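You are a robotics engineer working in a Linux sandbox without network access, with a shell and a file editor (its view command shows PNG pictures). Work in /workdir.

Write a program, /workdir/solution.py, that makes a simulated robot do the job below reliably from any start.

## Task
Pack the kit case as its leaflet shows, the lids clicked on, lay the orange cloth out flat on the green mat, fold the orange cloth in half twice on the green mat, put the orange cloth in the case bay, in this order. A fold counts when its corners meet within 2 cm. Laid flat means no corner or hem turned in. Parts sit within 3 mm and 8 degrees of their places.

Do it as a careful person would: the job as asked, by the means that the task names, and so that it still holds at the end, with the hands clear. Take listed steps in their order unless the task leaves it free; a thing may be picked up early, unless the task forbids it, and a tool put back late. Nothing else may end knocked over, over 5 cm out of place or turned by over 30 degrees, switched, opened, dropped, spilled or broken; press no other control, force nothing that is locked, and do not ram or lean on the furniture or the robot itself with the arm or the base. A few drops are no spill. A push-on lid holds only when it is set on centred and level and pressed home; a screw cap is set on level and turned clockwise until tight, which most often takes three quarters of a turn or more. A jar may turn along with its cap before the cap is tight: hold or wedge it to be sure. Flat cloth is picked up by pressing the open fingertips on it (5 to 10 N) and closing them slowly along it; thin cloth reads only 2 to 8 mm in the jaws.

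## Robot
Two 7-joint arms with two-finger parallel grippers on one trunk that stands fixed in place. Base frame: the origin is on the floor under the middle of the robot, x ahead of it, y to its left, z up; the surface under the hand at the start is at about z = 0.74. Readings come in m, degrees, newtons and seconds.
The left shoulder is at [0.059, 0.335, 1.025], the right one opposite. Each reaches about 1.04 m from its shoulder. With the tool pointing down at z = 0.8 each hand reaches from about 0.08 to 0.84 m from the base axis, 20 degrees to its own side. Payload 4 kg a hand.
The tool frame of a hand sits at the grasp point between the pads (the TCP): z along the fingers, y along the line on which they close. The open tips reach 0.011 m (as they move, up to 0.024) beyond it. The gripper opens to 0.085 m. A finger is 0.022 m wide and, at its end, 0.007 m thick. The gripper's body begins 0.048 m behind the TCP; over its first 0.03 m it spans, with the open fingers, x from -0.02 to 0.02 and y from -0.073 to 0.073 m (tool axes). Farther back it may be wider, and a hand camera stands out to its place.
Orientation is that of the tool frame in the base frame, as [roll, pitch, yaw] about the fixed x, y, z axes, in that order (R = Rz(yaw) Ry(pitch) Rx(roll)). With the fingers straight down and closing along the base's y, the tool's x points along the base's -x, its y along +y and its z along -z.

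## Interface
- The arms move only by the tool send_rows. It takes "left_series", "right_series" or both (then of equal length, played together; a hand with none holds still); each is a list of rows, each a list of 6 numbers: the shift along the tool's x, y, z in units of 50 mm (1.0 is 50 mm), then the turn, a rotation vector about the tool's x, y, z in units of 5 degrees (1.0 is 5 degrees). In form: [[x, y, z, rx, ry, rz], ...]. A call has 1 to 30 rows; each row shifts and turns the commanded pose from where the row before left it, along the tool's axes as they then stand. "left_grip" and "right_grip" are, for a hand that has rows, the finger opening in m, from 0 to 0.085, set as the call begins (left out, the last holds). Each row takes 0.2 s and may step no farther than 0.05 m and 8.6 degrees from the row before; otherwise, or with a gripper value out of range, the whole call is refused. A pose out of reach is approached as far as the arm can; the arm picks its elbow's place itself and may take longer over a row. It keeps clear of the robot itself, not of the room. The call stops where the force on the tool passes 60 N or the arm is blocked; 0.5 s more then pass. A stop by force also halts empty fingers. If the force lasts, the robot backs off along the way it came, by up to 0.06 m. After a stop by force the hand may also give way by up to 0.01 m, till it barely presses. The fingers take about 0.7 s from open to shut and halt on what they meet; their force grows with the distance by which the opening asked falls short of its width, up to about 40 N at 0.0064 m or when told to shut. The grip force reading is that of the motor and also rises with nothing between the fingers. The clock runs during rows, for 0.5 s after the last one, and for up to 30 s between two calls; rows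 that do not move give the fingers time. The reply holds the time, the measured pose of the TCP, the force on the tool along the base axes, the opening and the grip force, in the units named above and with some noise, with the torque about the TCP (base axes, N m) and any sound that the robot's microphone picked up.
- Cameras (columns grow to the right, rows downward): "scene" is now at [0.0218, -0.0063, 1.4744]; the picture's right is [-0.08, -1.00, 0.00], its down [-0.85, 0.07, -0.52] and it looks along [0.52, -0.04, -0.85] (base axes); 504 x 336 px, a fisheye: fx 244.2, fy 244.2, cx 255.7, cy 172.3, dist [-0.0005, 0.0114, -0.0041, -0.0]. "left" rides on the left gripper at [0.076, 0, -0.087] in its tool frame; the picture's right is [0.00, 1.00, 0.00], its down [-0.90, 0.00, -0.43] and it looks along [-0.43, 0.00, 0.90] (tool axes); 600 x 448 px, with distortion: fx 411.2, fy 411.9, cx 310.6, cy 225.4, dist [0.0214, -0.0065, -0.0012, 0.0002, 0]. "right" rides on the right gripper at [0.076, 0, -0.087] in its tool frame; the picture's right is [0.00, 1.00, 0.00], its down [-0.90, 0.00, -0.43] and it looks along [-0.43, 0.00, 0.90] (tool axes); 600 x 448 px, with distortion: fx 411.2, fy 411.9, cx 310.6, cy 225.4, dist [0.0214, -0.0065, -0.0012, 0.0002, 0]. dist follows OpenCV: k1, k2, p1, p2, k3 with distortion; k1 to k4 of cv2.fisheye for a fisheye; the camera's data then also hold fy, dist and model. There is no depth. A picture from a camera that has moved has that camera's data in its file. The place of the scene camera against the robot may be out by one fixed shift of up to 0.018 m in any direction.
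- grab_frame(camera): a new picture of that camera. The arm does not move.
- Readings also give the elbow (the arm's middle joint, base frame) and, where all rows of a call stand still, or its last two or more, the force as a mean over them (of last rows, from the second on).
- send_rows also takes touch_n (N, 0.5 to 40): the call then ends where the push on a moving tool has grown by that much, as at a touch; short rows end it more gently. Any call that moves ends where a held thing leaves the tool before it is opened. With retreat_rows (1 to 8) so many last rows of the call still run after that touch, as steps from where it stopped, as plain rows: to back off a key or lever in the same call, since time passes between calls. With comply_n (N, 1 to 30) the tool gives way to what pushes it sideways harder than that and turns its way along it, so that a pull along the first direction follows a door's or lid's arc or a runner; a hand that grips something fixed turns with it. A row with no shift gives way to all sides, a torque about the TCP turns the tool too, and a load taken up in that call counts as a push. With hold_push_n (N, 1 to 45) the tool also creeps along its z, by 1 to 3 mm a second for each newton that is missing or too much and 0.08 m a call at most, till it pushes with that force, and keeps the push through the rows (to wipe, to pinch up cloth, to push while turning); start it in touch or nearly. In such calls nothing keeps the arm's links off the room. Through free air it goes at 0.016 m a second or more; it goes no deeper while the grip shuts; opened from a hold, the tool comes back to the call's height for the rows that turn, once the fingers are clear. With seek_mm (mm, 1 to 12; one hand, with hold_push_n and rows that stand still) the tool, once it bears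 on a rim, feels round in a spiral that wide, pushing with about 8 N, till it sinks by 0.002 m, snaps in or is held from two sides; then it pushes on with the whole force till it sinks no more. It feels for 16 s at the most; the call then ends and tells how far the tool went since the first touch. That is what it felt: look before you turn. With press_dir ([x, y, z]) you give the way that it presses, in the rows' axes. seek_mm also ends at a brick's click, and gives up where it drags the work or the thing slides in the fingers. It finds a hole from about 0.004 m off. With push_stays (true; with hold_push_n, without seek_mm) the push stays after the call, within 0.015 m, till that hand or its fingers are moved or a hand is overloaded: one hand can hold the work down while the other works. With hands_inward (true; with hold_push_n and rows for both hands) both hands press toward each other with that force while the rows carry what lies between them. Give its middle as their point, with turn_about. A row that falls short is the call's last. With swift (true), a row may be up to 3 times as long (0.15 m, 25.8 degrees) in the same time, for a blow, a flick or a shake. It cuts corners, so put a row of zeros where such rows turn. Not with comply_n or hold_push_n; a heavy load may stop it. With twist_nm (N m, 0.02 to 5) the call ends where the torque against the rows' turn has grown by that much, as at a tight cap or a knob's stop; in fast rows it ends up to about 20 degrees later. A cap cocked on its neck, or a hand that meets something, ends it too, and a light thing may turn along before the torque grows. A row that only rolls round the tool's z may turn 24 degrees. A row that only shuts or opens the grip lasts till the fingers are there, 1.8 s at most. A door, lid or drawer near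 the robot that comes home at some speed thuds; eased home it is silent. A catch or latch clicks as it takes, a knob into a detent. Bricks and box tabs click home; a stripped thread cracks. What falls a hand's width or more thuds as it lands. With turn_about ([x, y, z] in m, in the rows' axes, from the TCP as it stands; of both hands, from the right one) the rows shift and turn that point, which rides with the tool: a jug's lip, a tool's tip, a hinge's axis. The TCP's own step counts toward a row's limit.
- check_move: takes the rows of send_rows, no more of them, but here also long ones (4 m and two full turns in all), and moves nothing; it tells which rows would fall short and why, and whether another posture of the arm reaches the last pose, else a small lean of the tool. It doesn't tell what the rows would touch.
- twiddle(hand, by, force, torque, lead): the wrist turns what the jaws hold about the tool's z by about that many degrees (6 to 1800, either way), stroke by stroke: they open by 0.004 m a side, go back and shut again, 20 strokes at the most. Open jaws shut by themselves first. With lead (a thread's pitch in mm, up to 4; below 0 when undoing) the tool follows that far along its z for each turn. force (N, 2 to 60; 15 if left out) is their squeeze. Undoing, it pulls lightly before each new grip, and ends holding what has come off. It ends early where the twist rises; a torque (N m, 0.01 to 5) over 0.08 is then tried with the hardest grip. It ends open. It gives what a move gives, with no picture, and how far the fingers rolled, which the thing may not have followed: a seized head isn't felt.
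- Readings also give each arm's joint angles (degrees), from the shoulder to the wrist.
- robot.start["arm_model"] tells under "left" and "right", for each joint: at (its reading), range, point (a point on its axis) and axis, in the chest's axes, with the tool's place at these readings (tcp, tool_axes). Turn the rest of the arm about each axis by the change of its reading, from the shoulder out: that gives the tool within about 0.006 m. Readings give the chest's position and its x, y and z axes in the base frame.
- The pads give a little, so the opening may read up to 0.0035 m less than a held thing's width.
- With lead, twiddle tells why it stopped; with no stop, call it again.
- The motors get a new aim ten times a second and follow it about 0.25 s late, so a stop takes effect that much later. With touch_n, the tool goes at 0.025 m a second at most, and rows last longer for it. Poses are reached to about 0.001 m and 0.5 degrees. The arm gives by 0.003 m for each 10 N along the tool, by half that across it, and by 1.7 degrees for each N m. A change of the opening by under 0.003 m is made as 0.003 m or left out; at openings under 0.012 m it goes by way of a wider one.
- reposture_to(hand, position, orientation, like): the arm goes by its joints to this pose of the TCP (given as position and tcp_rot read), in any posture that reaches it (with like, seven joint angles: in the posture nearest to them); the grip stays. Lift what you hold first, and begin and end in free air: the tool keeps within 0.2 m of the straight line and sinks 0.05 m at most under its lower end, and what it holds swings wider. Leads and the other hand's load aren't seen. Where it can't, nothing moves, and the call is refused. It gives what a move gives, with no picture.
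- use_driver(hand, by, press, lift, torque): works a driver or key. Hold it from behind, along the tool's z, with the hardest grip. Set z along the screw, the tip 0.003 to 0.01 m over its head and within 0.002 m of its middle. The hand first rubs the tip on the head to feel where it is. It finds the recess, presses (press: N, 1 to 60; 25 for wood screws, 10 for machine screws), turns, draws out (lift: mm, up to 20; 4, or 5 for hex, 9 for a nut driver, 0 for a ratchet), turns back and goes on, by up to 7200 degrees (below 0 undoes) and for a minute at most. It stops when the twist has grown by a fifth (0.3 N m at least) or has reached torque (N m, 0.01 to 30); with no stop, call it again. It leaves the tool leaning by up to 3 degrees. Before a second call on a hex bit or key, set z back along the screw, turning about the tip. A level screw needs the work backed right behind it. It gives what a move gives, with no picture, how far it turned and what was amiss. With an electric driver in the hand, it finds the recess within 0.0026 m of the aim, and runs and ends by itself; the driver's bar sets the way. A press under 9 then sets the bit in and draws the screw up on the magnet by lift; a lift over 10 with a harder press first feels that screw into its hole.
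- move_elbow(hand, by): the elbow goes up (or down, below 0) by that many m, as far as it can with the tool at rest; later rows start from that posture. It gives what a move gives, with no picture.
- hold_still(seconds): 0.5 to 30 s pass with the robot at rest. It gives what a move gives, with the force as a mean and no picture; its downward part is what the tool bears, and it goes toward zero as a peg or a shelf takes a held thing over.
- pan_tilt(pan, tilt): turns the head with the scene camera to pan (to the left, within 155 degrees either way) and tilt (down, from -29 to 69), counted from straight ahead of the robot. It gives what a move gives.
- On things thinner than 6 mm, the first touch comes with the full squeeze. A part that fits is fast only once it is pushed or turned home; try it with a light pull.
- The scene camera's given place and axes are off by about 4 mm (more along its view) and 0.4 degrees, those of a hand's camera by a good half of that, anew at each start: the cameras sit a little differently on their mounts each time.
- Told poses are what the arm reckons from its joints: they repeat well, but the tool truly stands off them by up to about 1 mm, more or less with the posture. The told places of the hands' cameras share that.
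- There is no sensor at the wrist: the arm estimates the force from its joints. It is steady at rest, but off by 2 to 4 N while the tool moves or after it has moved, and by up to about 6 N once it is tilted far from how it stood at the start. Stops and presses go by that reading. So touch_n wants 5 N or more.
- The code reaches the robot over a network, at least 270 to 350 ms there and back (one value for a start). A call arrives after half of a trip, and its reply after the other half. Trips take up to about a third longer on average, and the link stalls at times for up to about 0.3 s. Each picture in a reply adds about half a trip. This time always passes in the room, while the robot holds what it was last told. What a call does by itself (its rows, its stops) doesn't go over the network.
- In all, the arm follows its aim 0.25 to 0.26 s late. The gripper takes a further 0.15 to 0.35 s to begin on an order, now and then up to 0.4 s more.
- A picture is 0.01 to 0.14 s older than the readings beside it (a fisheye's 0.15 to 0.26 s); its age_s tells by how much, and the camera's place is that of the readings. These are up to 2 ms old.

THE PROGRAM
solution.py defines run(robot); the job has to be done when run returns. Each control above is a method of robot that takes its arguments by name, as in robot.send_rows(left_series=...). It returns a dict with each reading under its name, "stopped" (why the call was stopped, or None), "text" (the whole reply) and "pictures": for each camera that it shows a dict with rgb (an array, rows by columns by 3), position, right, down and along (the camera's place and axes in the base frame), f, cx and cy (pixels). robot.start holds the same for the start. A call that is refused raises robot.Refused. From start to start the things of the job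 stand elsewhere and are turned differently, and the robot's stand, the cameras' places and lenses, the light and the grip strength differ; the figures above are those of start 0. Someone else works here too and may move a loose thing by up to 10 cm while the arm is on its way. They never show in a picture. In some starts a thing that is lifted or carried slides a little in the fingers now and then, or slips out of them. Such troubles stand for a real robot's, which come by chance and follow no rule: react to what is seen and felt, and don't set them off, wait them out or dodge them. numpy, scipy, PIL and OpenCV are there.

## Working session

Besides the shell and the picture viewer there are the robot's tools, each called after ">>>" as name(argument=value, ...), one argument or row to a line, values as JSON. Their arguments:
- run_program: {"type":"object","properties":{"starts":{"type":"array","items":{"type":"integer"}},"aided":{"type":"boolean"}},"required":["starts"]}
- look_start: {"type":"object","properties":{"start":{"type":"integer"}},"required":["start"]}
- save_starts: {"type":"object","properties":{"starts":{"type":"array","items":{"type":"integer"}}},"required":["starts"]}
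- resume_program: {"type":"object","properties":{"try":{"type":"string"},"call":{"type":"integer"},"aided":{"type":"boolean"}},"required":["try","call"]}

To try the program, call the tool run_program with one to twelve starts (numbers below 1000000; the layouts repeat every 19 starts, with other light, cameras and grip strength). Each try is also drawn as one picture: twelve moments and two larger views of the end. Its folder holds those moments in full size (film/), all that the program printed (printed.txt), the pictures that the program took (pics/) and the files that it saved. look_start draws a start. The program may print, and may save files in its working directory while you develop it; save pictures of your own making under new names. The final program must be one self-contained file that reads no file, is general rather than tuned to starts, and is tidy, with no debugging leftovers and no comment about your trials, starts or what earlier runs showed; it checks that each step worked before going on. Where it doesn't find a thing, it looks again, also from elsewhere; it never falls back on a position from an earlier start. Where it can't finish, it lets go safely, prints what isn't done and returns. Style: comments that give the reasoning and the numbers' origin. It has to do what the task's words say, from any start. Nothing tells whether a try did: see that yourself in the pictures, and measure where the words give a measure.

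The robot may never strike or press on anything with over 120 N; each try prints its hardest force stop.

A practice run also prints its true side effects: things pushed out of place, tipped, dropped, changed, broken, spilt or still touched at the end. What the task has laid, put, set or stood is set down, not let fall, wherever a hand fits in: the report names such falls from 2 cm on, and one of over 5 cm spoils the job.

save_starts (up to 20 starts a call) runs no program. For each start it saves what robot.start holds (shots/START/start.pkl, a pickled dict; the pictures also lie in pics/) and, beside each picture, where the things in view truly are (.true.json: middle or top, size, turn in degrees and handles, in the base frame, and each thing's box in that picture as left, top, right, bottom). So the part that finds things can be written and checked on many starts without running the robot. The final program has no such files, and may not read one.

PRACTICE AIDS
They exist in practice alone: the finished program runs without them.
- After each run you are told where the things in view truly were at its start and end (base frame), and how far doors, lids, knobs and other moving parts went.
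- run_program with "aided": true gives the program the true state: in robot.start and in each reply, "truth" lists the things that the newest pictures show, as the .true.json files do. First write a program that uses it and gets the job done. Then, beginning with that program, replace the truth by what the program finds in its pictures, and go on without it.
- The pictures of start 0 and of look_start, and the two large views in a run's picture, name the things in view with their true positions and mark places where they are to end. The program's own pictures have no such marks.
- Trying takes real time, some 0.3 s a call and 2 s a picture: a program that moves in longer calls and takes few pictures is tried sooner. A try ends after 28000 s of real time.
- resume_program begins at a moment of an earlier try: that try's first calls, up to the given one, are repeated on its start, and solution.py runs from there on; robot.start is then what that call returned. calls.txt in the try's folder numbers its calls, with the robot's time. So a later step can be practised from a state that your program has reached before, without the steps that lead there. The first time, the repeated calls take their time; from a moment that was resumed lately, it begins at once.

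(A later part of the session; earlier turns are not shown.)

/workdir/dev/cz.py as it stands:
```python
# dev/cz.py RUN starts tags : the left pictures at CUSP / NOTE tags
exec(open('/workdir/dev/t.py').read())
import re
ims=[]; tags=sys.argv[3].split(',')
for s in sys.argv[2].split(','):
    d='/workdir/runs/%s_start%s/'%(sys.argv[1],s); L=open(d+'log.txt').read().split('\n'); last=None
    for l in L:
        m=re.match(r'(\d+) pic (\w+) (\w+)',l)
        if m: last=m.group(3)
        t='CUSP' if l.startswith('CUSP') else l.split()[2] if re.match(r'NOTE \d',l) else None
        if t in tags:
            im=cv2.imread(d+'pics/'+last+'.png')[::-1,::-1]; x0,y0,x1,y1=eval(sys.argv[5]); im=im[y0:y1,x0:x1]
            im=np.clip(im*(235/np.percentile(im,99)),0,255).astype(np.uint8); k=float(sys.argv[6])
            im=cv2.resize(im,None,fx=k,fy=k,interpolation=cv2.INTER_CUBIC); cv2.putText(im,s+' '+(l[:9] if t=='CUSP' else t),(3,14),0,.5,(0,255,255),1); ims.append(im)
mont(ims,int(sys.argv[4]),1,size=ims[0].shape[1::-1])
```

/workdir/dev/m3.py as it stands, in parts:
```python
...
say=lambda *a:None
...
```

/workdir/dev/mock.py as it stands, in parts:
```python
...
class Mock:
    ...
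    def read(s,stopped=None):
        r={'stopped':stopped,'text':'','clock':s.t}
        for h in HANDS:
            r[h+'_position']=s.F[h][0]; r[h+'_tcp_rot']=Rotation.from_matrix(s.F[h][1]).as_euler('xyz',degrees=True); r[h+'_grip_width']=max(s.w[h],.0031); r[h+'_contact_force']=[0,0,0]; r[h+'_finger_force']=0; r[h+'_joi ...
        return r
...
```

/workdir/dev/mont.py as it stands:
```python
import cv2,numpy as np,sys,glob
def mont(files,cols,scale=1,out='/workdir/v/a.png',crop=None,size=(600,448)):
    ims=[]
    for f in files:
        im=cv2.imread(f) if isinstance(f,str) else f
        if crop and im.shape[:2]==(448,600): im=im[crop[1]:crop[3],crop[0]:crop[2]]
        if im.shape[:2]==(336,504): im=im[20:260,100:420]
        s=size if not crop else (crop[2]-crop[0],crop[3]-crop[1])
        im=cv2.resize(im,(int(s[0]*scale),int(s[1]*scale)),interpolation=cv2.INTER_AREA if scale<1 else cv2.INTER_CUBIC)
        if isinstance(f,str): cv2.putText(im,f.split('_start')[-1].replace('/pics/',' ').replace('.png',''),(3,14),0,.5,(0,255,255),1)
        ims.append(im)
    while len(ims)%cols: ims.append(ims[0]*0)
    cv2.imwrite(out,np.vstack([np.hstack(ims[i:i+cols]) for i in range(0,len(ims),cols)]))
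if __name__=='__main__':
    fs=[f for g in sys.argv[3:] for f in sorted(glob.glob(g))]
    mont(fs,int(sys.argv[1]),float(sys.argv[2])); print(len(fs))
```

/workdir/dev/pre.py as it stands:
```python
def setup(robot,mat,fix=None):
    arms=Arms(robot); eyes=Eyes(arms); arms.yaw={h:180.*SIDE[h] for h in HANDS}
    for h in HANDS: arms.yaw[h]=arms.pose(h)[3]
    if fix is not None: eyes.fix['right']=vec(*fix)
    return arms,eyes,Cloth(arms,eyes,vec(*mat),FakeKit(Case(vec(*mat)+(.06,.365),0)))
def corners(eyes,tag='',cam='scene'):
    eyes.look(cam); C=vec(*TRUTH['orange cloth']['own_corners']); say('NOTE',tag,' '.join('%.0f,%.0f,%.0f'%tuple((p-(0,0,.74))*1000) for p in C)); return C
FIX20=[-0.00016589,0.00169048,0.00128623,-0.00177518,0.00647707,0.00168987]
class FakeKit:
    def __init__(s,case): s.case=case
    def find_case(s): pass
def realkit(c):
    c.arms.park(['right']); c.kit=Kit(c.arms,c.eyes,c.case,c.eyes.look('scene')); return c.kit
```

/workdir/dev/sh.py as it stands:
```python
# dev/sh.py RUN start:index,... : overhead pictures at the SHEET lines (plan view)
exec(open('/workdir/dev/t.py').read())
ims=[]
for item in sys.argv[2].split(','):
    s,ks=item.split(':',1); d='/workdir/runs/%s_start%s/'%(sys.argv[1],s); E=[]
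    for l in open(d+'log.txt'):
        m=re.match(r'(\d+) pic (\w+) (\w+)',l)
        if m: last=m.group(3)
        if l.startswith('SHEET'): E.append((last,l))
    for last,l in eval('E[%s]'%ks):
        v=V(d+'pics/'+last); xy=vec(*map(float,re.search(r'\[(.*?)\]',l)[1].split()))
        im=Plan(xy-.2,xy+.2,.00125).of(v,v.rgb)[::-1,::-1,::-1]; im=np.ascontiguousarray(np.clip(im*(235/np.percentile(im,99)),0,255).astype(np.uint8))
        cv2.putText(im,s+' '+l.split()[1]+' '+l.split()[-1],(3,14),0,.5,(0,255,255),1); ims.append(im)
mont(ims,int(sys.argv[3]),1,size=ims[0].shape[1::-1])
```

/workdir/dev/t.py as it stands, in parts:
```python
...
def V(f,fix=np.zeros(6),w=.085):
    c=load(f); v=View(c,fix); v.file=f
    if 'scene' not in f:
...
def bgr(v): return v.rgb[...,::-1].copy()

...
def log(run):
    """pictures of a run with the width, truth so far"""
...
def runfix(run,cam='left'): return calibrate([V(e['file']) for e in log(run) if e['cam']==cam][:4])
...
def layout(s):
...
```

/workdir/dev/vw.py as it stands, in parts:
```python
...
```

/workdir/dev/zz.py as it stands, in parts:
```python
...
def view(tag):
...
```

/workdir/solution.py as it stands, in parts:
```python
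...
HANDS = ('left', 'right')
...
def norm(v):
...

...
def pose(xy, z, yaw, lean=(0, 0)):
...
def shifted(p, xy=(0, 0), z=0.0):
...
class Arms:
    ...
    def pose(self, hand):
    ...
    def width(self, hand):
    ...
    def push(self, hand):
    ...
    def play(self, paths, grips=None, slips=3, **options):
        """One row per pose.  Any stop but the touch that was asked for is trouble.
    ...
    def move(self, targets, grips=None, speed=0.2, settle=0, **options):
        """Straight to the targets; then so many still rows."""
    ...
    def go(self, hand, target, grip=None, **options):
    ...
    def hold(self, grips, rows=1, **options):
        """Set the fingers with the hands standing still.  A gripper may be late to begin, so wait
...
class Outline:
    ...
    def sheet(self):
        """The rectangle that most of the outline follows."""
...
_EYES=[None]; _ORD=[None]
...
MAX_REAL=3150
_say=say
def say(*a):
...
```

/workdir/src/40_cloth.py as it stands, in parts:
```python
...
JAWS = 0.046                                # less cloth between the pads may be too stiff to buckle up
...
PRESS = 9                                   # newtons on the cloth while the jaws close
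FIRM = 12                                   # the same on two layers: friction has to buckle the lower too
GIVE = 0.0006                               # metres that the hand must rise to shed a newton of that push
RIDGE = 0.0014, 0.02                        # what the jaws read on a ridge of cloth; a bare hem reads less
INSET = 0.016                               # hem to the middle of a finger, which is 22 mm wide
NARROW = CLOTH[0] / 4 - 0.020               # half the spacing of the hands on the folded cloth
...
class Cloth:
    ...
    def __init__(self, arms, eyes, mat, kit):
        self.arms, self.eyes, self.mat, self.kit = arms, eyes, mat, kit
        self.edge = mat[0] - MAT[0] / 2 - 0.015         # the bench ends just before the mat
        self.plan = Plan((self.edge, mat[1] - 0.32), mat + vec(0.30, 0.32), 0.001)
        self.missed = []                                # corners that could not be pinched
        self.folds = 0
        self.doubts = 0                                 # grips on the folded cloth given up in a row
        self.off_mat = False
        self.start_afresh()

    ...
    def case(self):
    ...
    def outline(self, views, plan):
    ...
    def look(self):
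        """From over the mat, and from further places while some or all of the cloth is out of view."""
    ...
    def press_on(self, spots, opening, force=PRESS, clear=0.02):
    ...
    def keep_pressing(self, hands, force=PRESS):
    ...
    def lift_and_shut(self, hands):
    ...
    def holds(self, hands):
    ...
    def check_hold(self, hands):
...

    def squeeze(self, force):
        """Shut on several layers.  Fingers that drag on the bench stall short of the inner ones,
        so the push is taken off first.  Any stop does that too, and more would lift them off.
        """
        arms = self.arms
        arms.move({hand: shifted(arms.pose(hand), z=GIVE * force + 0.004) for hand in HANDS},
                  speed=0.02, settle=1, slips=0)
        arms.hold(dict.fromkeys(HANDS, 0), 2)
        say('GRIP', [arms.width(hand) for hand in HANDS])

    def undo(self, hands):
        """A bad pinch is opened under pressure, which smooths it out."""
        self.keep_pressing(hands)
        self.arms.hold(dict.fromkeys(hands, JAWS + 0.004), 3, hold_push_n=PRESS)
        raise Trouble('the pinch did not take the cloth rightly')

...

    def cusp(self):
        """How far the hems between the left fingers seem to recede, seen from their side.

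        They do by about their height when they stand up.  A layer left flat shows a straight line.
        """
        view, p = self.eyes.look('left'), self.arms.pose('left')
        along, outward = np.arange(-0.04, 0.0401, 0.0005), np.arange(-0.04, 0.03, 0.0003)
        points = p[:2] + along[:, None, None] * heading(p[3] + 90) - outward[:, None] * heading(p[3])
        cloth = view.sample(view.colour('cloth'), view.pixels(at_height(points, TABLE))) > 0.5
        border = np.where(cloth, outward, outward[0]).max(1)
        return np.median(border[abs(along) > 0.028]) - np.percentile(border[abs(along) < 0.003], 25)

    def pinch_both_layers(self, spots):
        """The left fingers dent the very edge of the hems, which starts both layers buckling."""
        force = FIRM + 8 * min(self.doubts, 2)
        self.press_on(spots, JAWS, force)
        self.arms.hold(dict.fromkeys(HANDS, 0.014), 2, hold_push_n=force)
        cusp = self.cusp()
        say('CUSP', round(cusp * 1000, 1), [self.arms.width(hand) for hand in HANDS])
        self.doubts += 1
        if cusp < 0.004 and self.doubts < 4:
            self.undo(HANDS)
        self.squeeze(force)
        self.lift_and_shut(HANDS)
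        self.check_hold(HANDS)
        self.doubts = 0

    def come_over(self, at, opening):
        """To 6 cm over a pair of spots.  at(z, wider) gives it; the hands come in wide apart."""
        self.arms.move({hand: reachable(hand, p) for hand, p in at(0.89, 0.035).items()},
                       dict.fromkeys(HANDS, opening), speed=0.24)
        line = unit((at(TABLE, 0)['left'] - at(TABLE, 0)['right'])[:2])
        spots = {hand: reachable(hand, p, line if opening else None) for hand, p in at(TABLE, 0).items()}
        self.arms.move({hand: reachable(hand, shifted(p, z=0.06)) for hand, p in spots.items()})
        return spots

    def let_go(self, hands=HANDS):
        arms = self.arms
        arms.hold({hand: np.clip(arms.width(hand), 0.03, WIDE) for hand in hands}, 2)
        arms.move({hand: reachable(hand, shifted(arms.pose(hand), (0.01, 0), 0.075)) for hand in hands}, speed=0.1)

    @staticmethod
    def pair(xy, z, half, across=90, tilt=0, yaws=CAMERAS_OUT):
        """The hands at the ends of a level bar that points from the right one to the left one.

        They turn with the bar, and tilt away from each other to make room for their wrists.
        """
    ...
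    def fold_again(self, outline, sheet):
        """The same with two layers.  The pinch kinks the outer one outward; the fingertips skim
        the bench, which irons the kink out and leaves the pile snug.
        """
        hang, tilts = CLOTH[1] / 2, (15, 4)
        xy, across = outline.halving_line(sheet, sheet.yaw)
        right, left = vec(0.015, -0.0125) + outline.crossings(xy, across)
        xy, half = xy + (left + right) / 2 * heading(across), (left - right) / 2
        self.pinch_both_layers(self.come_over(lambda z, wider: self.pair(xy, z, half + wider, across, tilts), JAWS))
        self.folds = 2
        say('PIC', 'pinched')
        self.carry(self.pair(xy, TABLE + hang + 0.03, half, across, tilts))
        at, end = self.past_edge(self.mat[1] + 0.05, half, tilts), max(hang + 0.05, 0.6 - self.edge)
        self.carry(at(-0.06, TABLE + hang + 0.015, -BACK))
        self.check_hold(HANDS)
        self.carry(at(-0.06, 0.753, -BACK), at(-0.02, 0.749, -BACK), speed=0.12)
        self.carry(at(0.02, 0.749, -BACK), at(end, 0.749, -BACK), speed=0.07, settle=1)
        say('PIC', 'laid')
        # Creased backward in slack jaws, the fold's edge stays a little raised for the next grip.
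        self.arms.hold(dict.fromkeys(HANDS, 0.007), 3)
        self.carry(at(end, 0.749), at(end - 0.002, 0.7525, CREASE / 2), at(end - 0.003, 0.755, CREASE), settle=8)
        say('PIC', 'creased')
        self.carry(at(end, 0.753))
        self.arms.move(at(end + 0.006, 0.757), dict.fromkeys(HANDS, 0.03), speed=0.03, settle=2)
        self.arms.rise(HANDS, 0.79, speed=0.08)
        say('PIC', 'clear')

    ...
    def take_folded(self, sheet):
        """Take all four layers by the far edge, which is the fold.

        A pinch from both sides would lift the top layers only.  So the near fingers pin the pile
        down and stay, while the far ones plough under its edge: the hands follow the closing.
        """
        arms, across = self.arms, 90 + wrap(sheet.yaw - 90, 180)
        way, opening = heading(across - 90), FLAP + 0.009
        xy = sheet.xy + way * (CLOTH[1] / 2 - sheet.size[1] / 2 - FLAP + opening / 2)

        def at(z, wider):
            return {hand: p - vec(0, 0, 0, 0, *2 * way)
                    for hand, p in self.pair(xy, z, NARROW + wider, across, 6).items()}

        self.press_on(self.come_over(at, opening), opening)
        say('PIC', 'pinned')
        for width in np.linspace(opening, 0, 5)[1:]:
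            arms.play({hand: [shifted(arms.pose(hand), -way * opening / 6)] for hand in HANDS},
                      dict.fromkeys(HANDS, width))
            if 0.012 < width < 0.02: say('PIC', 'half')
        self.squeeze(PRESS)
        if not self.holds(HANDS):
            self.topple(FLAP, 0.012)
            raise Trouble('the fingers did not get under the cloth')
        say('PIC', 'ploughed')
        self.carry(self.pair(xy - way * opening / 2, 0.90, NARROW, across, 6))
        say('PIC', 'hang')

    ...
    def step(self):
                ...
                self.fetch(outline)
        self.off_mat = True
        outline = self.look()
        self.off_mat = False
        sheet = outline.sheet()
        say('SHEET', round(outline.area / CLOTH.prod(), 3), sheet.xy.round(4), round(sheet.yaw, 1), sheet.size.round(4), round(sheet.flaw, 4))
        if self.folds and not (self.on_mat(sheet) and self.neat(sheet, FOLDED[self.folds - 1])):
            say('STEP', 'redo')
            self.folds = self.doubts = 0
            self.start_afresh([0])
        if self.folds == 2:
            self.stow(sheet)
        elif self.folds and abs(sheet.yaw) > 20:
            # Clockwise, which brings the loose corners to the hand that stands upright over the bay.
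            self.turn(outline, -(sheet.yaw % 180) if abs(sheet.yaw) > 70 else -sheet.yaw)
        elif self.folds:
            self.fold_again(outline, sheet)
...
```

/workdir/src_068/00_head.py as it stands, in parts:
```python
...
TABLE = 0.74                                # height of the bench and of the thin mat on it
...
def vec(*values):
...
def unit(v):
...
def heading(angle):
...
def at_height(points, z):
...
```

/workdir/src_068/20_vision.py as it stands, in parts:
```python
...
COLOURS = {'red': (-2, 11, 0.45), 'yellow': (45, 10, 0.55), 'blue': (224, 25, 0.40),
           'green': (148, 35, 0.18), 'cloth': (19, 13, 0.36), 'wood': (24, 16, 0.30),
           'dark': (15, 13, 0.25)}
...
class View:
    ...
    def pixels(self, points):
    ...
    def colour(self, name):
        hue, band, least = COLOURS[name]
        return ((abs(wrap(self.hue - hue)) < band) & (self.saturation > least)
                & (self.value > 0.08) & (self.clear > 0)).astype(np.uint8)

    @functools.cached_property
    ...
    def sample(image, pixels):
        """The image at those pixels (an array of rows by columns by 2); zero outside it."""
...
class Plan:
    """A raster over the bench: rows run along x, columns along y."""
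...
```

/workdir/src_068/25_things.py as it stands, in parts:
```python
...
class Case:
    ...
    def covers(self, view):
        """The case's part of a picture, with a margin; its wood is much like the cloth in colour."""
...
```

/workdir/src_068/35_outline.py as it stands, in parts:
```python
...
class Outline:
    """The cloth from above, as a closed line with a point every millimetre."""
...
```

View /workdir/v/a.png

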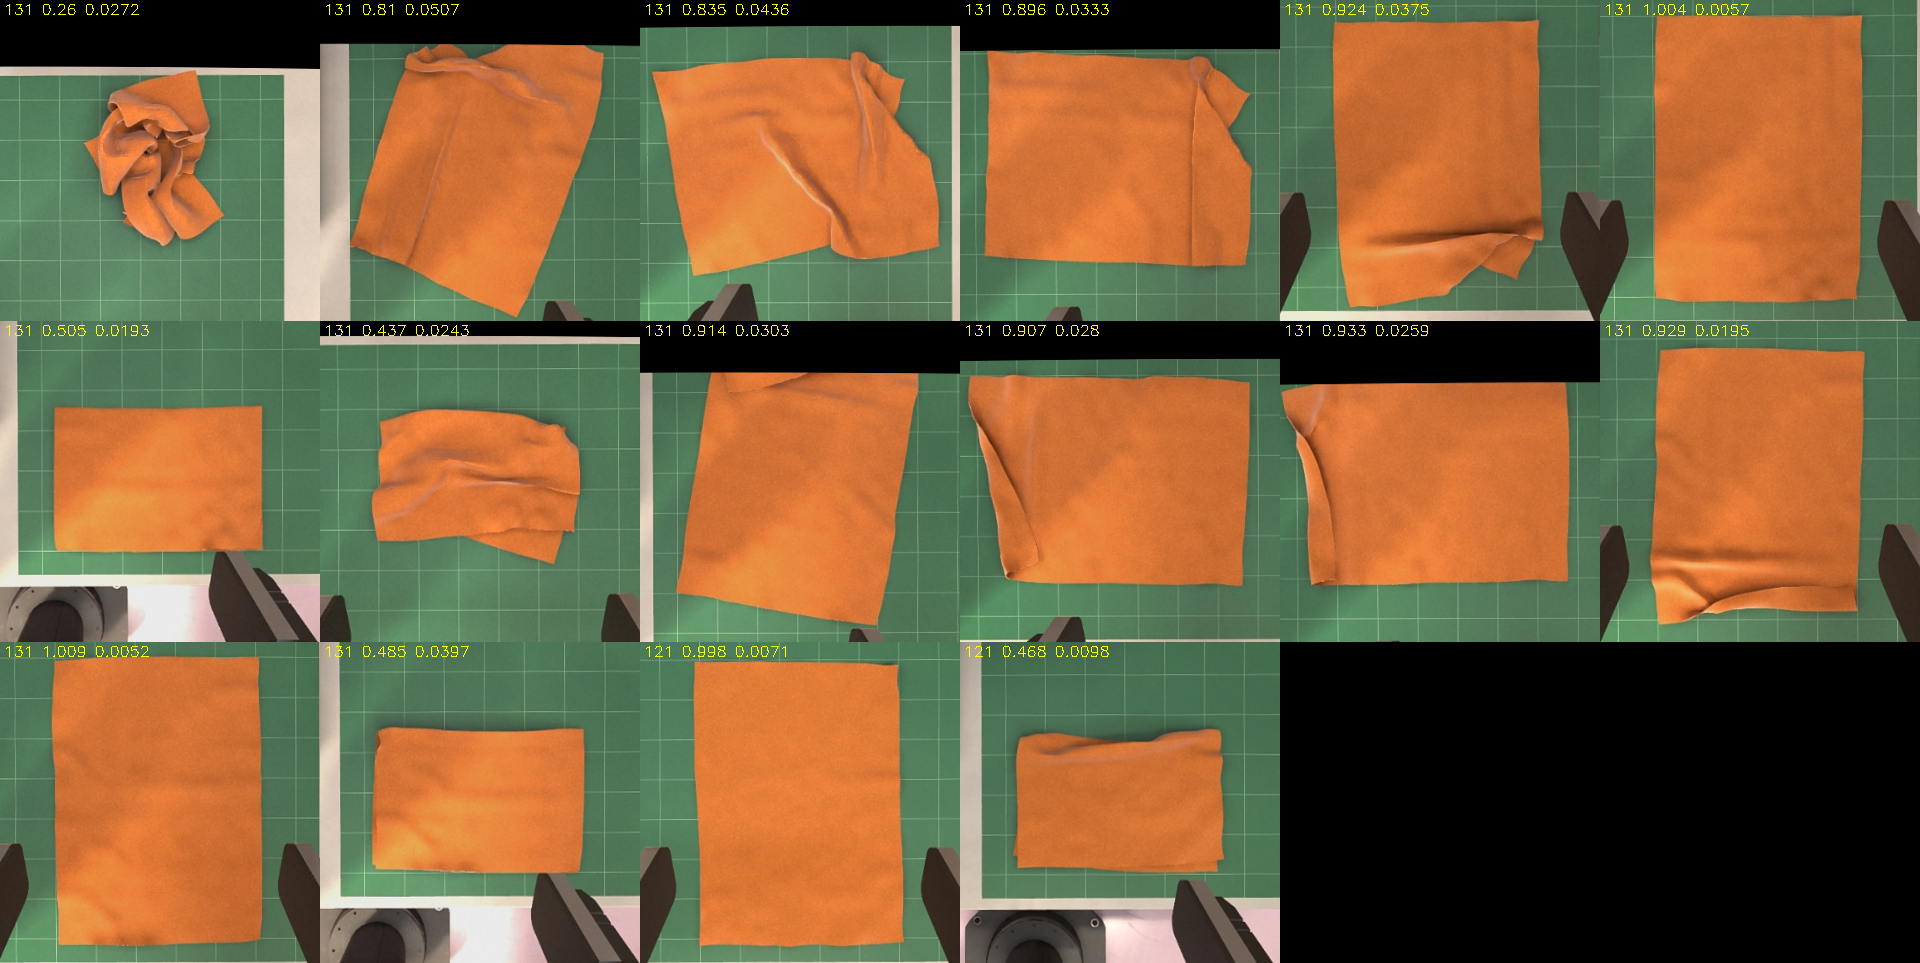

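```bash
cd /workdir; cat dev/mk.py; grep -n "" runs/069_start121/calls.txt | sed -n '312,326p' | cut -c1-120; cat > /tmp/h.py <<'E'
exec(open('/workdir/dev/t.py').read())
d='/workdir/runs/069_start131/'
E=[]
for l in open(d+'log.txt'):
    m=re.match(r'(\d+) pic (\w+) (\w+)',l)
    if m: last=m.group(3)
    if l.startswith('SHEET'): E.append(last)
for k in (6,13):
    v=V(d+'pics/'+E[k]); m=(v.saturation>.5)&(v.hue<60)&(v.clear>0)
    print(np.percentile(v.hue[m],[1,50,90,99,99.9]), np.percentile(v.value[m&(v.hue>31)],[1,10,50]), v.rgb[m&(v.hue>32)].mean(0))
def cusp(view,p):
    along, outward = np.arange(-0.04, 0.0401, 0.0005), np.arange(-0.04, 0.03, 0.0003)
    points = p[:2] + along[:, None, None] * heading(p[3] + 90) - outward[:, None] * heading(p[3])
    cloth = view.sample(view.colour('cloth'), view.pixels(at_height(points, TABLE))) > 0.5
    border = np.where(cloth, outward, outward[0]).max(1)
    return np.median(border[abs(along) > 0.028]) - np.percentile(border[abs(along) < 0.003], 25), np.percentile(border[abs(along) < 0.003], 25)
for s in (114,121,128,130,123,119,120,122,126,129,132):
    L=open(f'/workdir/runs/069_start{s}/log.txt').read(); n=int(re.search(r'NOTE (\d+) pinched',L)[1])
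    e=[e for e in log(f'069_start{s}') if e['n']==n][0]; print(s,np.round(vec(*cusp(V(e['file'],w=e['w']),e['pose']))*1000,1),e['w'])
E
python /tmp/h.py
```

```text
# dev/mk.py RUN[,RUN..] ['body'] : solution.py that goes on with the cloth from a moment of one of the RUNs
exec(open('/workdir/dev/t.py').read())
open('/workdir/solution.py','w').write('build failed')
body=sys.argv[2] if len(sys.argv)>2 else 'c.finish()'
body=open(body).read().replace('\n','\n    ') if body.endswith('.py') else body
cache='/workdir/dev/fixes.json'; F=json.load(open(cache)) if os.path.exists(cache) else {}; D={}
for run_ in sys.argv[1].split(','):
    st=run_.split('start')[1]
    if st not in F: F[st]={h:runfix(run_,h).tolist() for h in HANDS}; json.dump(F,open(cache,'w'))
    D[st]=((layout(int(st))['kit case'][:2]-(.06,.365)).round(4).tolist(),F[st])
src=''.join(open(f).read() for f in sorted(glob.glob('/workdir/src/[0-8]*.py')))+open('/workdir/dev/hook.py').read()+open('/workdir/dev/pre.py').read()
src+=f'''
def run(robot):
    START=_os.getcwd().split('start')[-1]
    mat,fix={D}[START]
    arms,eyes,c=setup(robot,mat)
    for h,f in fix.items(): eyes.fix[h]=vec(*f)
    {body}
'''
compile(src,'s','exec'); open('/workdir/solution.py','w').write(src); print('built',list(D))
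312:312 636.6 s send_rows
313:313 638.0 s send_rows
314:314 640.6 s send_rows
315:315 641.8 s send_rows
316:316 643.0 s send_rows
317:317 644.2 s send_rows
318:318 646.8 s send_rows
319:319 648.0 s send_rows
320:320 649.2 s send_rows
321:321 650.8 s send_rows
322:322 654.8 s send_rows
323:323 655.0 s grab_frame
324:324 656.7 s send_rows
325:325 659.0 s send_rows
326:326 660.4 s send_rows
[21.6348 25.3975 29.3092 50.4265 51.5516] [0.4539 0.5709 0.9944] [220.0245 178.5698  52.6697]
[21.4214 25.3491 29.1084 50.9794 51.6871] [0.4563 0.5776 0.9953] [227.8996 179.8618  58.2835]
114 [12.7  7. ] 0.0024
121 [ 53.4 -40. ] 0.0024
128 [7.  8.2] 0.003
130 [-0.5 12.7] 0.0032
123 [9.6 1.4] 0.0031
119 [17.8 -0.8] 0.0057
120 [17.8 -5.9] 0.0044
122 [16.4 -5.9] 0.0053
126 [22.3 -8.9] 0.0048
129 [21.1 -5.9] 0.0045
132 [24.8 -6.8] 0.004
```

```bash
cd /workdir; python - <<'E'
p='src/40_cloth.py'; s=open(p).read()
a=s.index('    def squeeze(self, force):'); b=s.index('    def undo(self, hands):')
s=s[:a]+'''    def squeeze(self, hands, force):
        """Shut on several layers.  Fingers that drag on the bench stall short of the inner ones,
        so the push is taken off first.  Any stop does that too, and more would lift them off.
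        """
        arms = self.arms
        arms.move({hand: shifted(arms.pose(hand), z=GIVE * force + 0.004) for hand in hands},
                  speed=0.02, settle=1, slips=0)
        arms.hold(dict.fromkeys(hands, 0), 2)
        say('GRIP', [arms.width(hand) for hand in hands])

'''+s[b:]
s=s.replace('self.squeeze(force)','self.squeeze(HANDS, force)').replace('self.squeeze(PRESS)','self.squeeze(HANDS, PRESS)')
open(p,'w').write(s)
E
cat > dev/e1.py <<'E'
globals()['MAX_REAL']=480; _EYES[0]=eyes; _ORD[0]=None
def both(spots):
    self=c
    self.press_on(spots, JAWS, 9)
    arms.hold({'right': 0.014}, 2, hold_push_n=9)
    self.squeeze(['right'], 9)
    arms.play({'left': [arms.pose('left')] * 2}, hold_push_n=9, push_stays=True)
    right, left = arms.pose('right'), arms.pose('left')
    span = left[:2] - right[:2]
    for h in (.015,.04,.07):
        arms.go('right', shifted(right, span * (1 - np.sqrt(1 - (h / norm(span)) ** 2)), h), speed=.08, settle=1)
        say('PIC','up%d'%(h*1000)); say('NOTE',arms.push('left'),arms.push('right'))
    arms.hold({'left': 0.014}, 2, hold_push_n=9)
    say('PIC','closed')
    self.squeeze(['left'], 9)
    self.lift_and_shut(['left'])
c.pinch_both_layers=both
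_say=say
def say2(*a):
    _say(*a)
    if a==('PIC','laid'): raise SystemExit('done')
globals()['say']=say2
o=c.look(); c.fold_again(o,o.sheet())
E
sed -i 's/^_say=say$/_say=globals()["say"]/' dev/e1.py
python dev/mk.py 069_start121 dev/e1.py; tail -28 solution.py | head -12; cat dev/m3.py | head -40
```

```text
built ['121']
    START=_os.getcwd().split('start')[-1]
    mat,fix={'121': ([0.585, -0.165], {'left': [-0.0022857860784547754, 0.0003903323499624059, -0.0005026057178719931, -0.0011725340700205996, 0.0018187417939514417, 0.0036095689261083225], 'right': [0.0006500690562576191, -0.004062807078585621, -0.0023210771863665554, -0.0022912558819252805, 0.001063061300387305, 0.0016963325472951474]})}[START]
    arms,eyes,c=setup(robot,mat)
    for h,f in fix.items(): eyes.fix[h]=vec(*f)
    globals()['MAX_REAL']=480; _EYES[0]=eyes; _ORD[0]=None
    def both(spots):
        self=c
        self.press_on(spots, JAWS, 9)
        arms.hold({'right': 0.014}, 2, hold_push_n=9)
        self.squeeze(['right'], 9)
        arms.play({'left': [arms.pose('left')] * 2}, hold_push_n=9, push_stays=True)
        right, left = arms.pose('right'), arms.pose('left')
__name__='x'; exec(open('/workdir/dev/mock.py').read())
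say=lambda *a:None
mat=vec(*eval(sys.argv[1])); m,c=fake(mat,len(sys.argv)>2); arms=c.arms; c.cusp=lambda:.01
class O:
    halving_line=lambda s,sheet,along:(sheet.xy,along+90); crossings=lambda s,*a:[-.088,.088]
c.fold_once(O(),Sheet(mat-(.03,0),1.,CLOTH,0)); print('f2'); c.fold_again(O(),Sheet(mat-(.03,0),2.,FOLDED[0],0)); print('stow')
c.stow(Sheet(vec(.55,mat[1]+.05),-89,CLOTH/2,0)); print('ok')
```

```bash
cd /workdir; python dev/cz.py 069 122,119,126,120,129,132 clear,pinned,half,ploughed,bay 5 190,80,590,290 0.95
```

```text
(no output)
```

View /workdir/v/a.png

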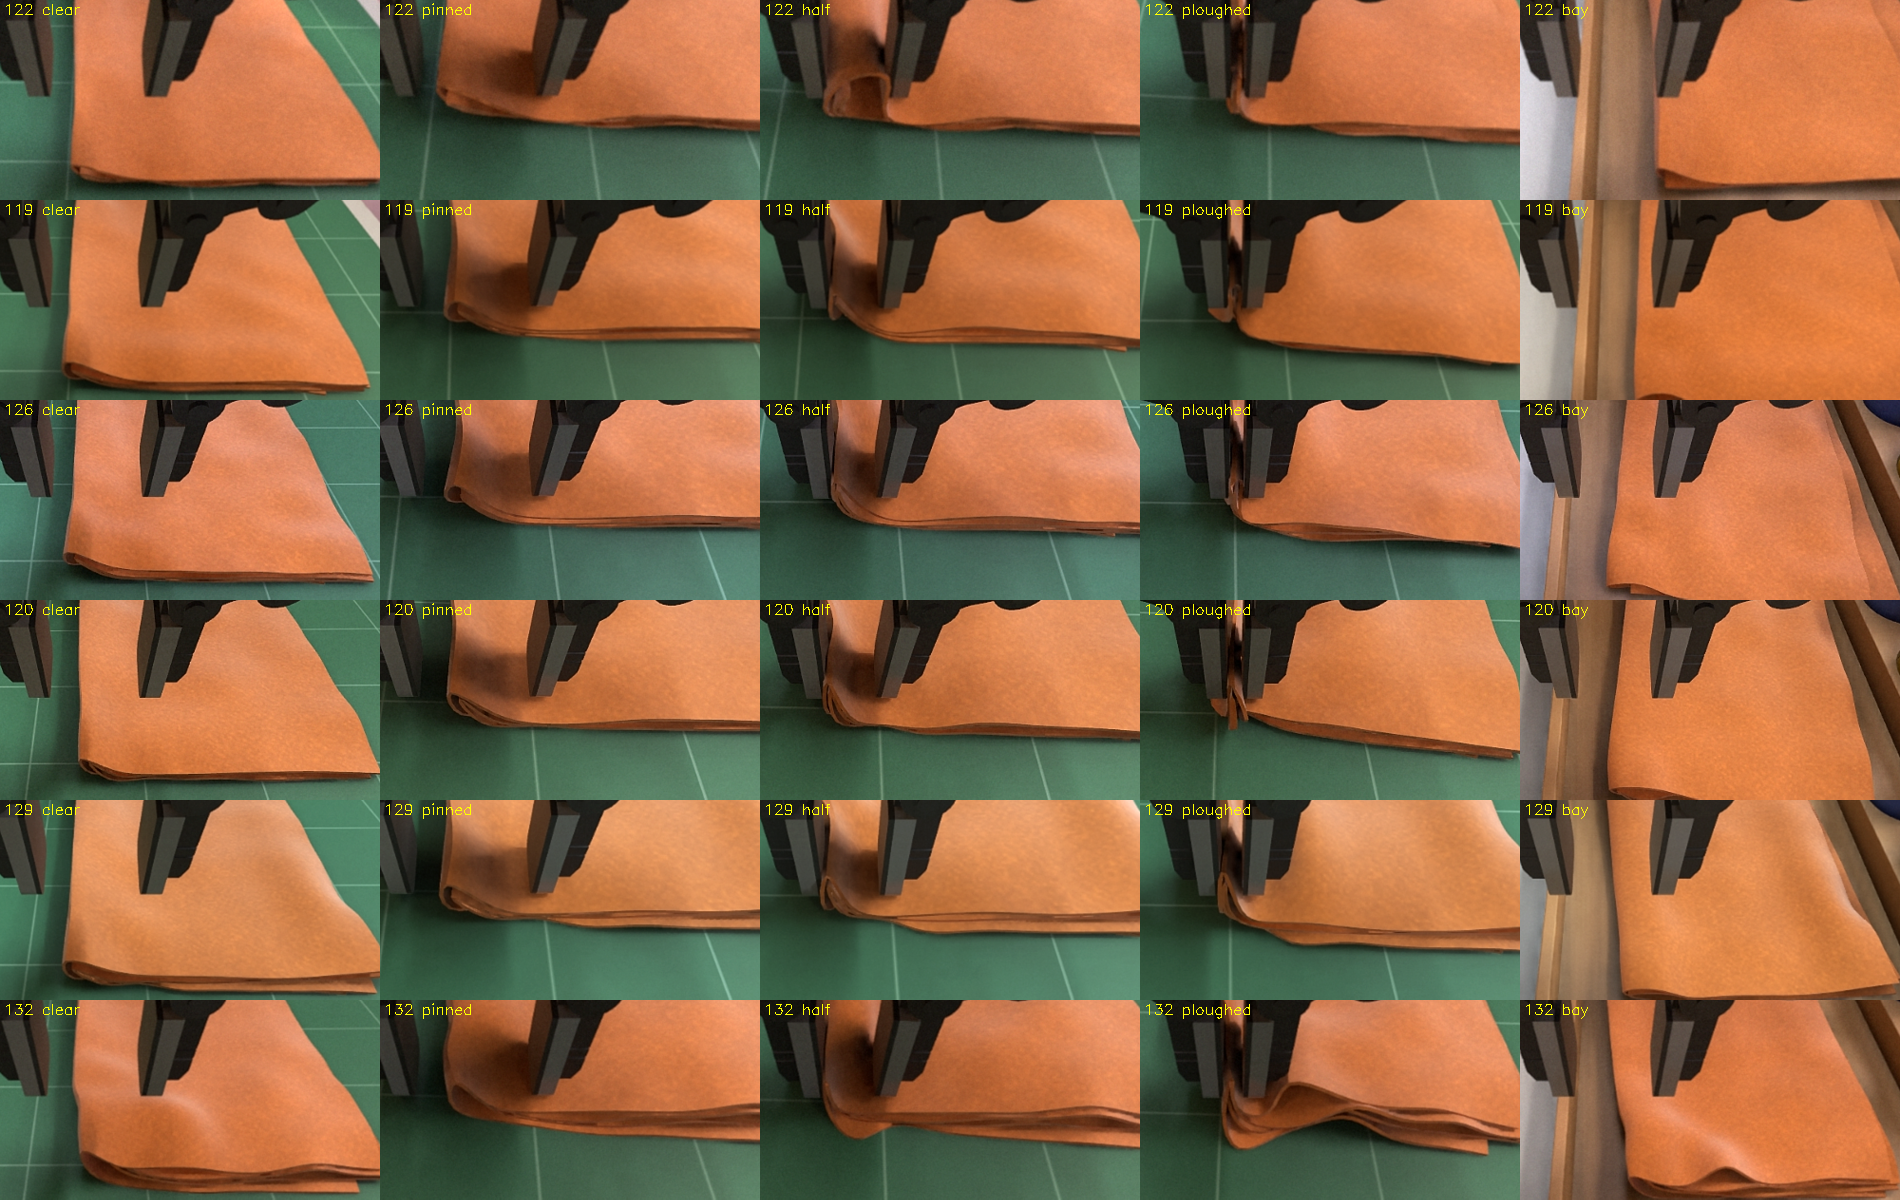

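```bash
cd /workdir; python - <<'E'
p='src/40_cloth.py'; s=open(p).read()
a=s.index('    def cusp(self):'); b=s.index('    def come_over(self, at, opening):')
s=s[:a]+'''    def pinch_both_layers(self, spots):
        """At the hems the lower layer lies flat, and would slide aside rather than buckle up.

        At the fold it cannot.  So the right hand pinches there first and draws the line up into
        a tent, against the left fingers that pin its other end.  These then close on both layers.
        """
        arms = self.arms
        self.press_on(spots if PINNED else {'right': spots['right']}, JAWS, FIRM)
        arms.hold({'right': 0.014}, 2, hold_push_n=FIRM)
        self.squeeze(['right'], FIRM)
        if not self.holds(['right']):
            self.undo(HANDS)
        right, line = arms.pose('right'), spots['left'][:2] - spots['right'][:2]
        for height in (TENT, TENT + 0.02, TENT + 0.04):
            if PINNED: arms.play({'left': [arms.pose('left')] * 2}, hold_push_n=FIRM, push_stays=True)
            # The ridge's crest, 15 mm up in the jaws, goes on an arc about the pinned end.
            inward = 1 - np.sqrt(1 - ((height + 0.015) / norm(line)) ** 2)
            arms.go('right', shifted(right, inward * line, height), speed=0.08, settle=1)
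            if not PINNED: self.press_on({'left': shifted(spots['left'], -0.004 * unit(line))}, JAWS, FIRM)
            say('PIC', 'tent')
            arms.hold({'left': 0.014}, 2, hold_push_n=FIRM)
            say('PIC', 'closed')
            self.squeeze(['left'], FIRM)
            self.lift_and_shut(['left'])
            say('GRIP', 'lifted', [arms.width(hand) for hand in HANDS])
            if BOTH_LAYERS < arms.width('left') or height > TENT + 0.03:
                break
            say('PIC', 'thin')
            arms.go('left', shifted(arms.pose('left'), z=-0.03), speed=0.025, touch_n=5)
            self.keep_pressing(['left'])
            arms.hold({'left': JAWS + 0.002}, 3, hold_push_n=PRESS)
        self.check_hold(HANDS)

'''+s[b:]
s=s.replace('''INSET = 0.016 ''','''BOTH_LAYERS = 0.0034                        # a ridge of one layer reads up to 3 mm, one of two 4 to 6
TENT = 0.045                                # a slope of 1 in 3 lifts the lower layer into the other jaws
INSET = 0.016 ''')
s=s.replace("        self.doubts = 0                                 # grips on the folded cloth given up in a row\n","")
s=s.replace("self.folds = self.doubts = 0","self.folds = 0")
s=s.replace("vec(0.015, -0.0125) + outline.crossings","vec(INSET, -INSET) + outline.crossings")
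open(p,'w').write(s)
p='src/20_vision.py'; s=open(p).read()
s=s.replace('''        hue, band, least = COLOURS[name]
        return''','''        hue, band, least = COLOURS[name]
        if name == 'cloth':
            band = band + 12 * (self.value > 0.96)      # in glare its red clips, which yellows it
        return''')
open(p,'w').write(s)
E
cat > dev/var.py <<'E'

MAX_REAL=2950; START=int(_os.getcwd().split('start')[-1])
PINNED=START not in(123,120,132); TENT=.075 if START in(121,130,122,126) else .045
_say=say
def say(*a):
    _say(*a)
    if a[:2]==('STEP','redo') and _t.time()-_t0>1900: raise SystemExit('dev stop')
E
cat > /tmp/h.py <<'E'
exec(open('/workdir/dev/t.py').read())
for s in (131,114,129,121):
  d=f'/workdir/runs/069_start{s}/'; out=[]
  for l in open(d+'log.txt'):
    m=re.match(r'(\d+) pic (\w+) (\w+)',l)
    if m: last=m.group(3)
    if l.startswith('SHEET'):
        v=V(d+'pics/'+last); xy=vec(*map(float,re.search(r'\[(.*?)\]',l)[1].split())); case=Case(layout(s)['kit case'][:2],0)
        o=Outline([v],[v.colour('cloth')*~case.covers(v)],Plan(xy-.25,xy+.25,.001)); out.append('%s>%.4f'%(l.split()[-1],o.sheet().flaw))
  print(s,*out)
E
python /tmp/h.py; sed -i 's/c.cusp=lambda:.01/PINNED=len(sys.argv)<4/' dev/m3.py; python dev/m3.py .535,-.265 v | sed -n '/^f2/,/^stow/p' | cut -c1-150;  python dev/m3.py .685,-.115 v u | tail -1
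```

```text
131 0.0272>0.0274 0.0507>0.0449 0.0436>0.0443 0.0333>0.0345 0.0375>0.0376 0.0057>0.0061 0.0193>0.0123 0.0243>0.0248 0.0303>0.0216 0.028>0.0281 0.0259>0.0261 0.0195>0.0196 0.0052>0.0065 0.0397>0.0148
114 0.0497>0.0510 0.061>0.0624 0.0639>0.0637 0.0532>0.0534 0.0542>0.0546 0.0029>0.0036 0.0031>0.0094 0.0037>0.0036 0.0032>0.0033 0.0384>0.0373 0.0523>0.0521 0.0752>0.0750
129 0.0409>0.0405 0.0293>0.0311 0.0197>0.0187 0.0137>0.0137 0.0158>0.0153 0.0059>0.0057 0.002>0.0200 0.0035>0.0035 0.0037>0.0036
121 0.055>0.0552 0.0142>0.0139 0.0105>0.0097 0.0052>0.0045 0.0067>0.0061 0.0064>0.0067 0.0025>0.0204 0.0032>0.0033 0.0382>0.0391 0.0358>0.0363 0.047>0.0471 0.0391>0.0400 0.0307>0.0306 0.0272>0.0267 0.0037>0.0048 0.0071>0.0063 0.0098>0.0078
f2
21 36 5 l 0.501 -0.158 0.890 272 1 -15 r30 r 0.509 -0.372 0.890 -268 -0 4 r87 
22 38 3 l 0.502 -0.193 0.800 272 1 -15 r28 r 0.508 -0.337 0.800 -268 -0 4 r82 
24 41 6 l 0.502 -0.193 0.740 272 1 -15 r28 {'touch_n': 5}
25 42 6 r 0.508 -0.337 0.740 -268 -0 4 r82 {'touch_n': 5}
26 44 3 l 0.502 -0.193 0.740 272 1 -15 r28 r 0.508 -0.337 0.740 -268 -0 4 r82 {'hold_push_n': 12}
28 47 4 r 0.508 -0.337 0.751 -268 -0 4 r82 {'slips': 0}
34 55 4 r 0.507 -0.324 0.796 -268 -0 4 r81 
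36 57 4 l 0.502 -0.193 0.751 272 1 -15 r28 {'slips': 0}
42 66 7 l 0.502 -0.193 0.740 272 1 -15 r28 {'touch_n': 5}
43 67 3 l 0.502 -0.193 0.740 272 1 -15 r28 {'hold_push_n': 9}
44 69 3 l 0.502 -0.193 0.740 272 1 -15 r28 {'hold_push_n': 9}
46 71 3 r 0.507 -0.313 0.816 -268 -0 4 r79 
48 74 4 l 0.502 -0.193 0.752 272 1 -15 r28 {'slips': 0}
54 83 7 l 0.502 -0.193 0.741 272 1 -15 r28 {'touch_n': 5}
55 84 3 l 0.502 -0.193 0.741 272 1 -15 r28 {'hold_push_n': 9}
56 85 3 l 0.502 -0.193 0.741 272 1 -15 r28 {'hold_push_n': 9}
58 88 3 r 0.506 -0.297 0.836 -268 -0 4 r77 
60 91 4 l 0.502 -0.193 0.752 272 1 -15 r28 {'slips': 0}
66 99 5 l 0.502 -0.193 0.897 272 1 -15 r28 r 0.508 -0.337 0.897 -268 -0 4 r82 
67 102 10 l 0.230 -0.143 0.882 270 -18 -15 r10 r 0.230 -0.287 0.882 -270 -18 4 r64 
68 104 8 l 0.270 -0.143 0.749 270 -18 -15 r14 r 0.270 -0.287 0.749 -270 -18 4 r67 
70 111 25 l 0.600 -0.143 0.749 270 -10 -15 r39 r 0.600 -0.287 0.749 -270 -18 4 r75 
71 113 3 l 0.600 -0.143 0.749 270 -10 -15 r39 r 0.600 -0.287 0.749 -270 -18 4 r75 
72 117 19 l 0.597 -0.143 0.755 270 50 -15 r38 r 0.597 -0.287 0.755 -270 50 4 r75 
73 119 7 l 0.600 -0.143 0.753 270 0 -15 r39 r 0.600 -0.287 0.753 -270 0 4 r75 
74 121 4 l 0.606 -0.143 0.757 270 -0 -15 r39 r 0.606 -0.287 0.757 -270 0 4 r75 
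75 123 3 l 0.606 -0.143 0.790 270 -0 -15 r39 r 0.606 -0.287 0.790 -270 0 4 r75 
stow
ok
```

```bash
cd /workdir; cat > /tmp/h.py <<'E'
exec(open('/workdir/dev/t.py').read())
s=131; d=f'/workdir/runs/069_start{s}/'; ims=[]; P=[]; fix=runfix('069_start131','right')
for l in open(d+'log.txt'):
    m=re.match(r'(\d+) pic right (\w+)',l)
    if m: P.append(m.group(2))
    if l.startswith('SHEET'):
        if l.split()[1] in('0.505','0.485'):
            vs=[V(d+'pics/'+p,fix) for p in P]; xy=vec(*map(float,re.search(r'\[(.*?)\]',l)[1].split()))
            o=Outline(vs,[v.colour('cloth') for v in vs],Plan((.29,xy[1]-.25),xy+.25,.001)); print(P,o.sheet())
            for v in vs:
                im=bgr(v); cs=cv2.findContours(v.colour('cloth'),cv2.RETR_LIST,cv2.CHAIN_APPROX_NONE)[0]; cv2.drawContours(im,cs,-1,(255,0,0),1); ims.append(im)
        P=[]
mont(ims,4,.8)
E
python /tmp/h.py
```

```text
['314_right', '316_right'] Sheet(xy=array([ 0.4232, -0.1839]), yaw=np.float64(89.76752065541172), size=array([0.258 , 0.1768]), flaw=np.float64(0.005268980234410619))
['453_right', '455_right'] Sheet(xy=array([ 0.4232, -0.1813]), yaw=np.float64(88.29120505190971), size=array([0.2594, 0.1731]), flaw=np.float64(0.006260901814991365))
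```

View /workdir/v/a.png

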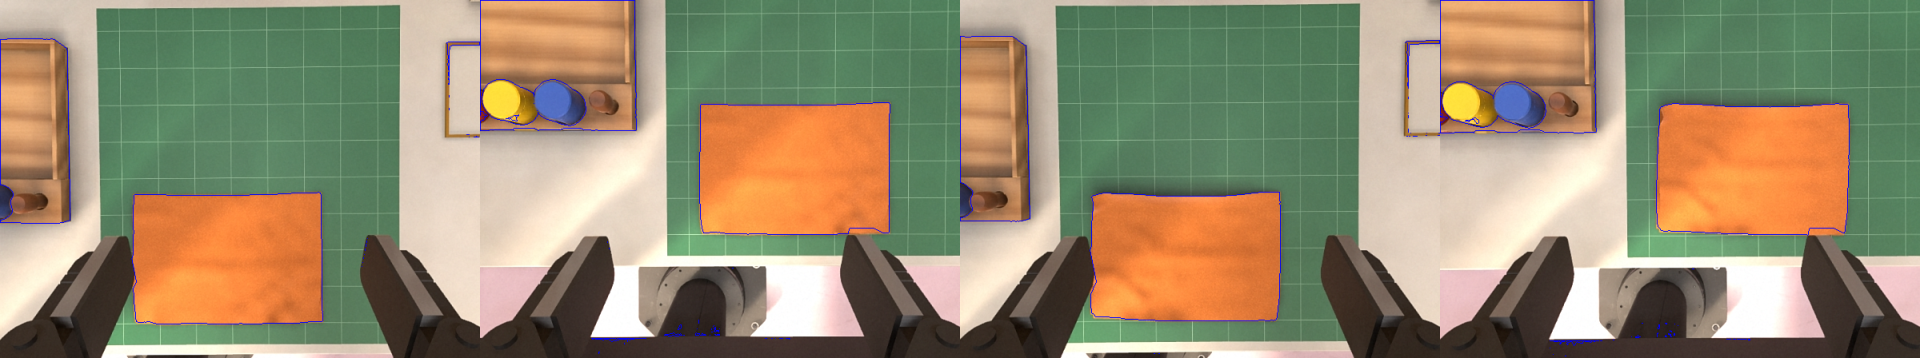

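```bash
cd /workdir
cat src/*.py dev/hook.py dev/var.py > solution.py; python -c "import ast;ast.parse(open('solution.py').read())"; python -m pyflakes solution.py 2>/dev/null | head; grep -c cusp solution.py
```

```text
0
```

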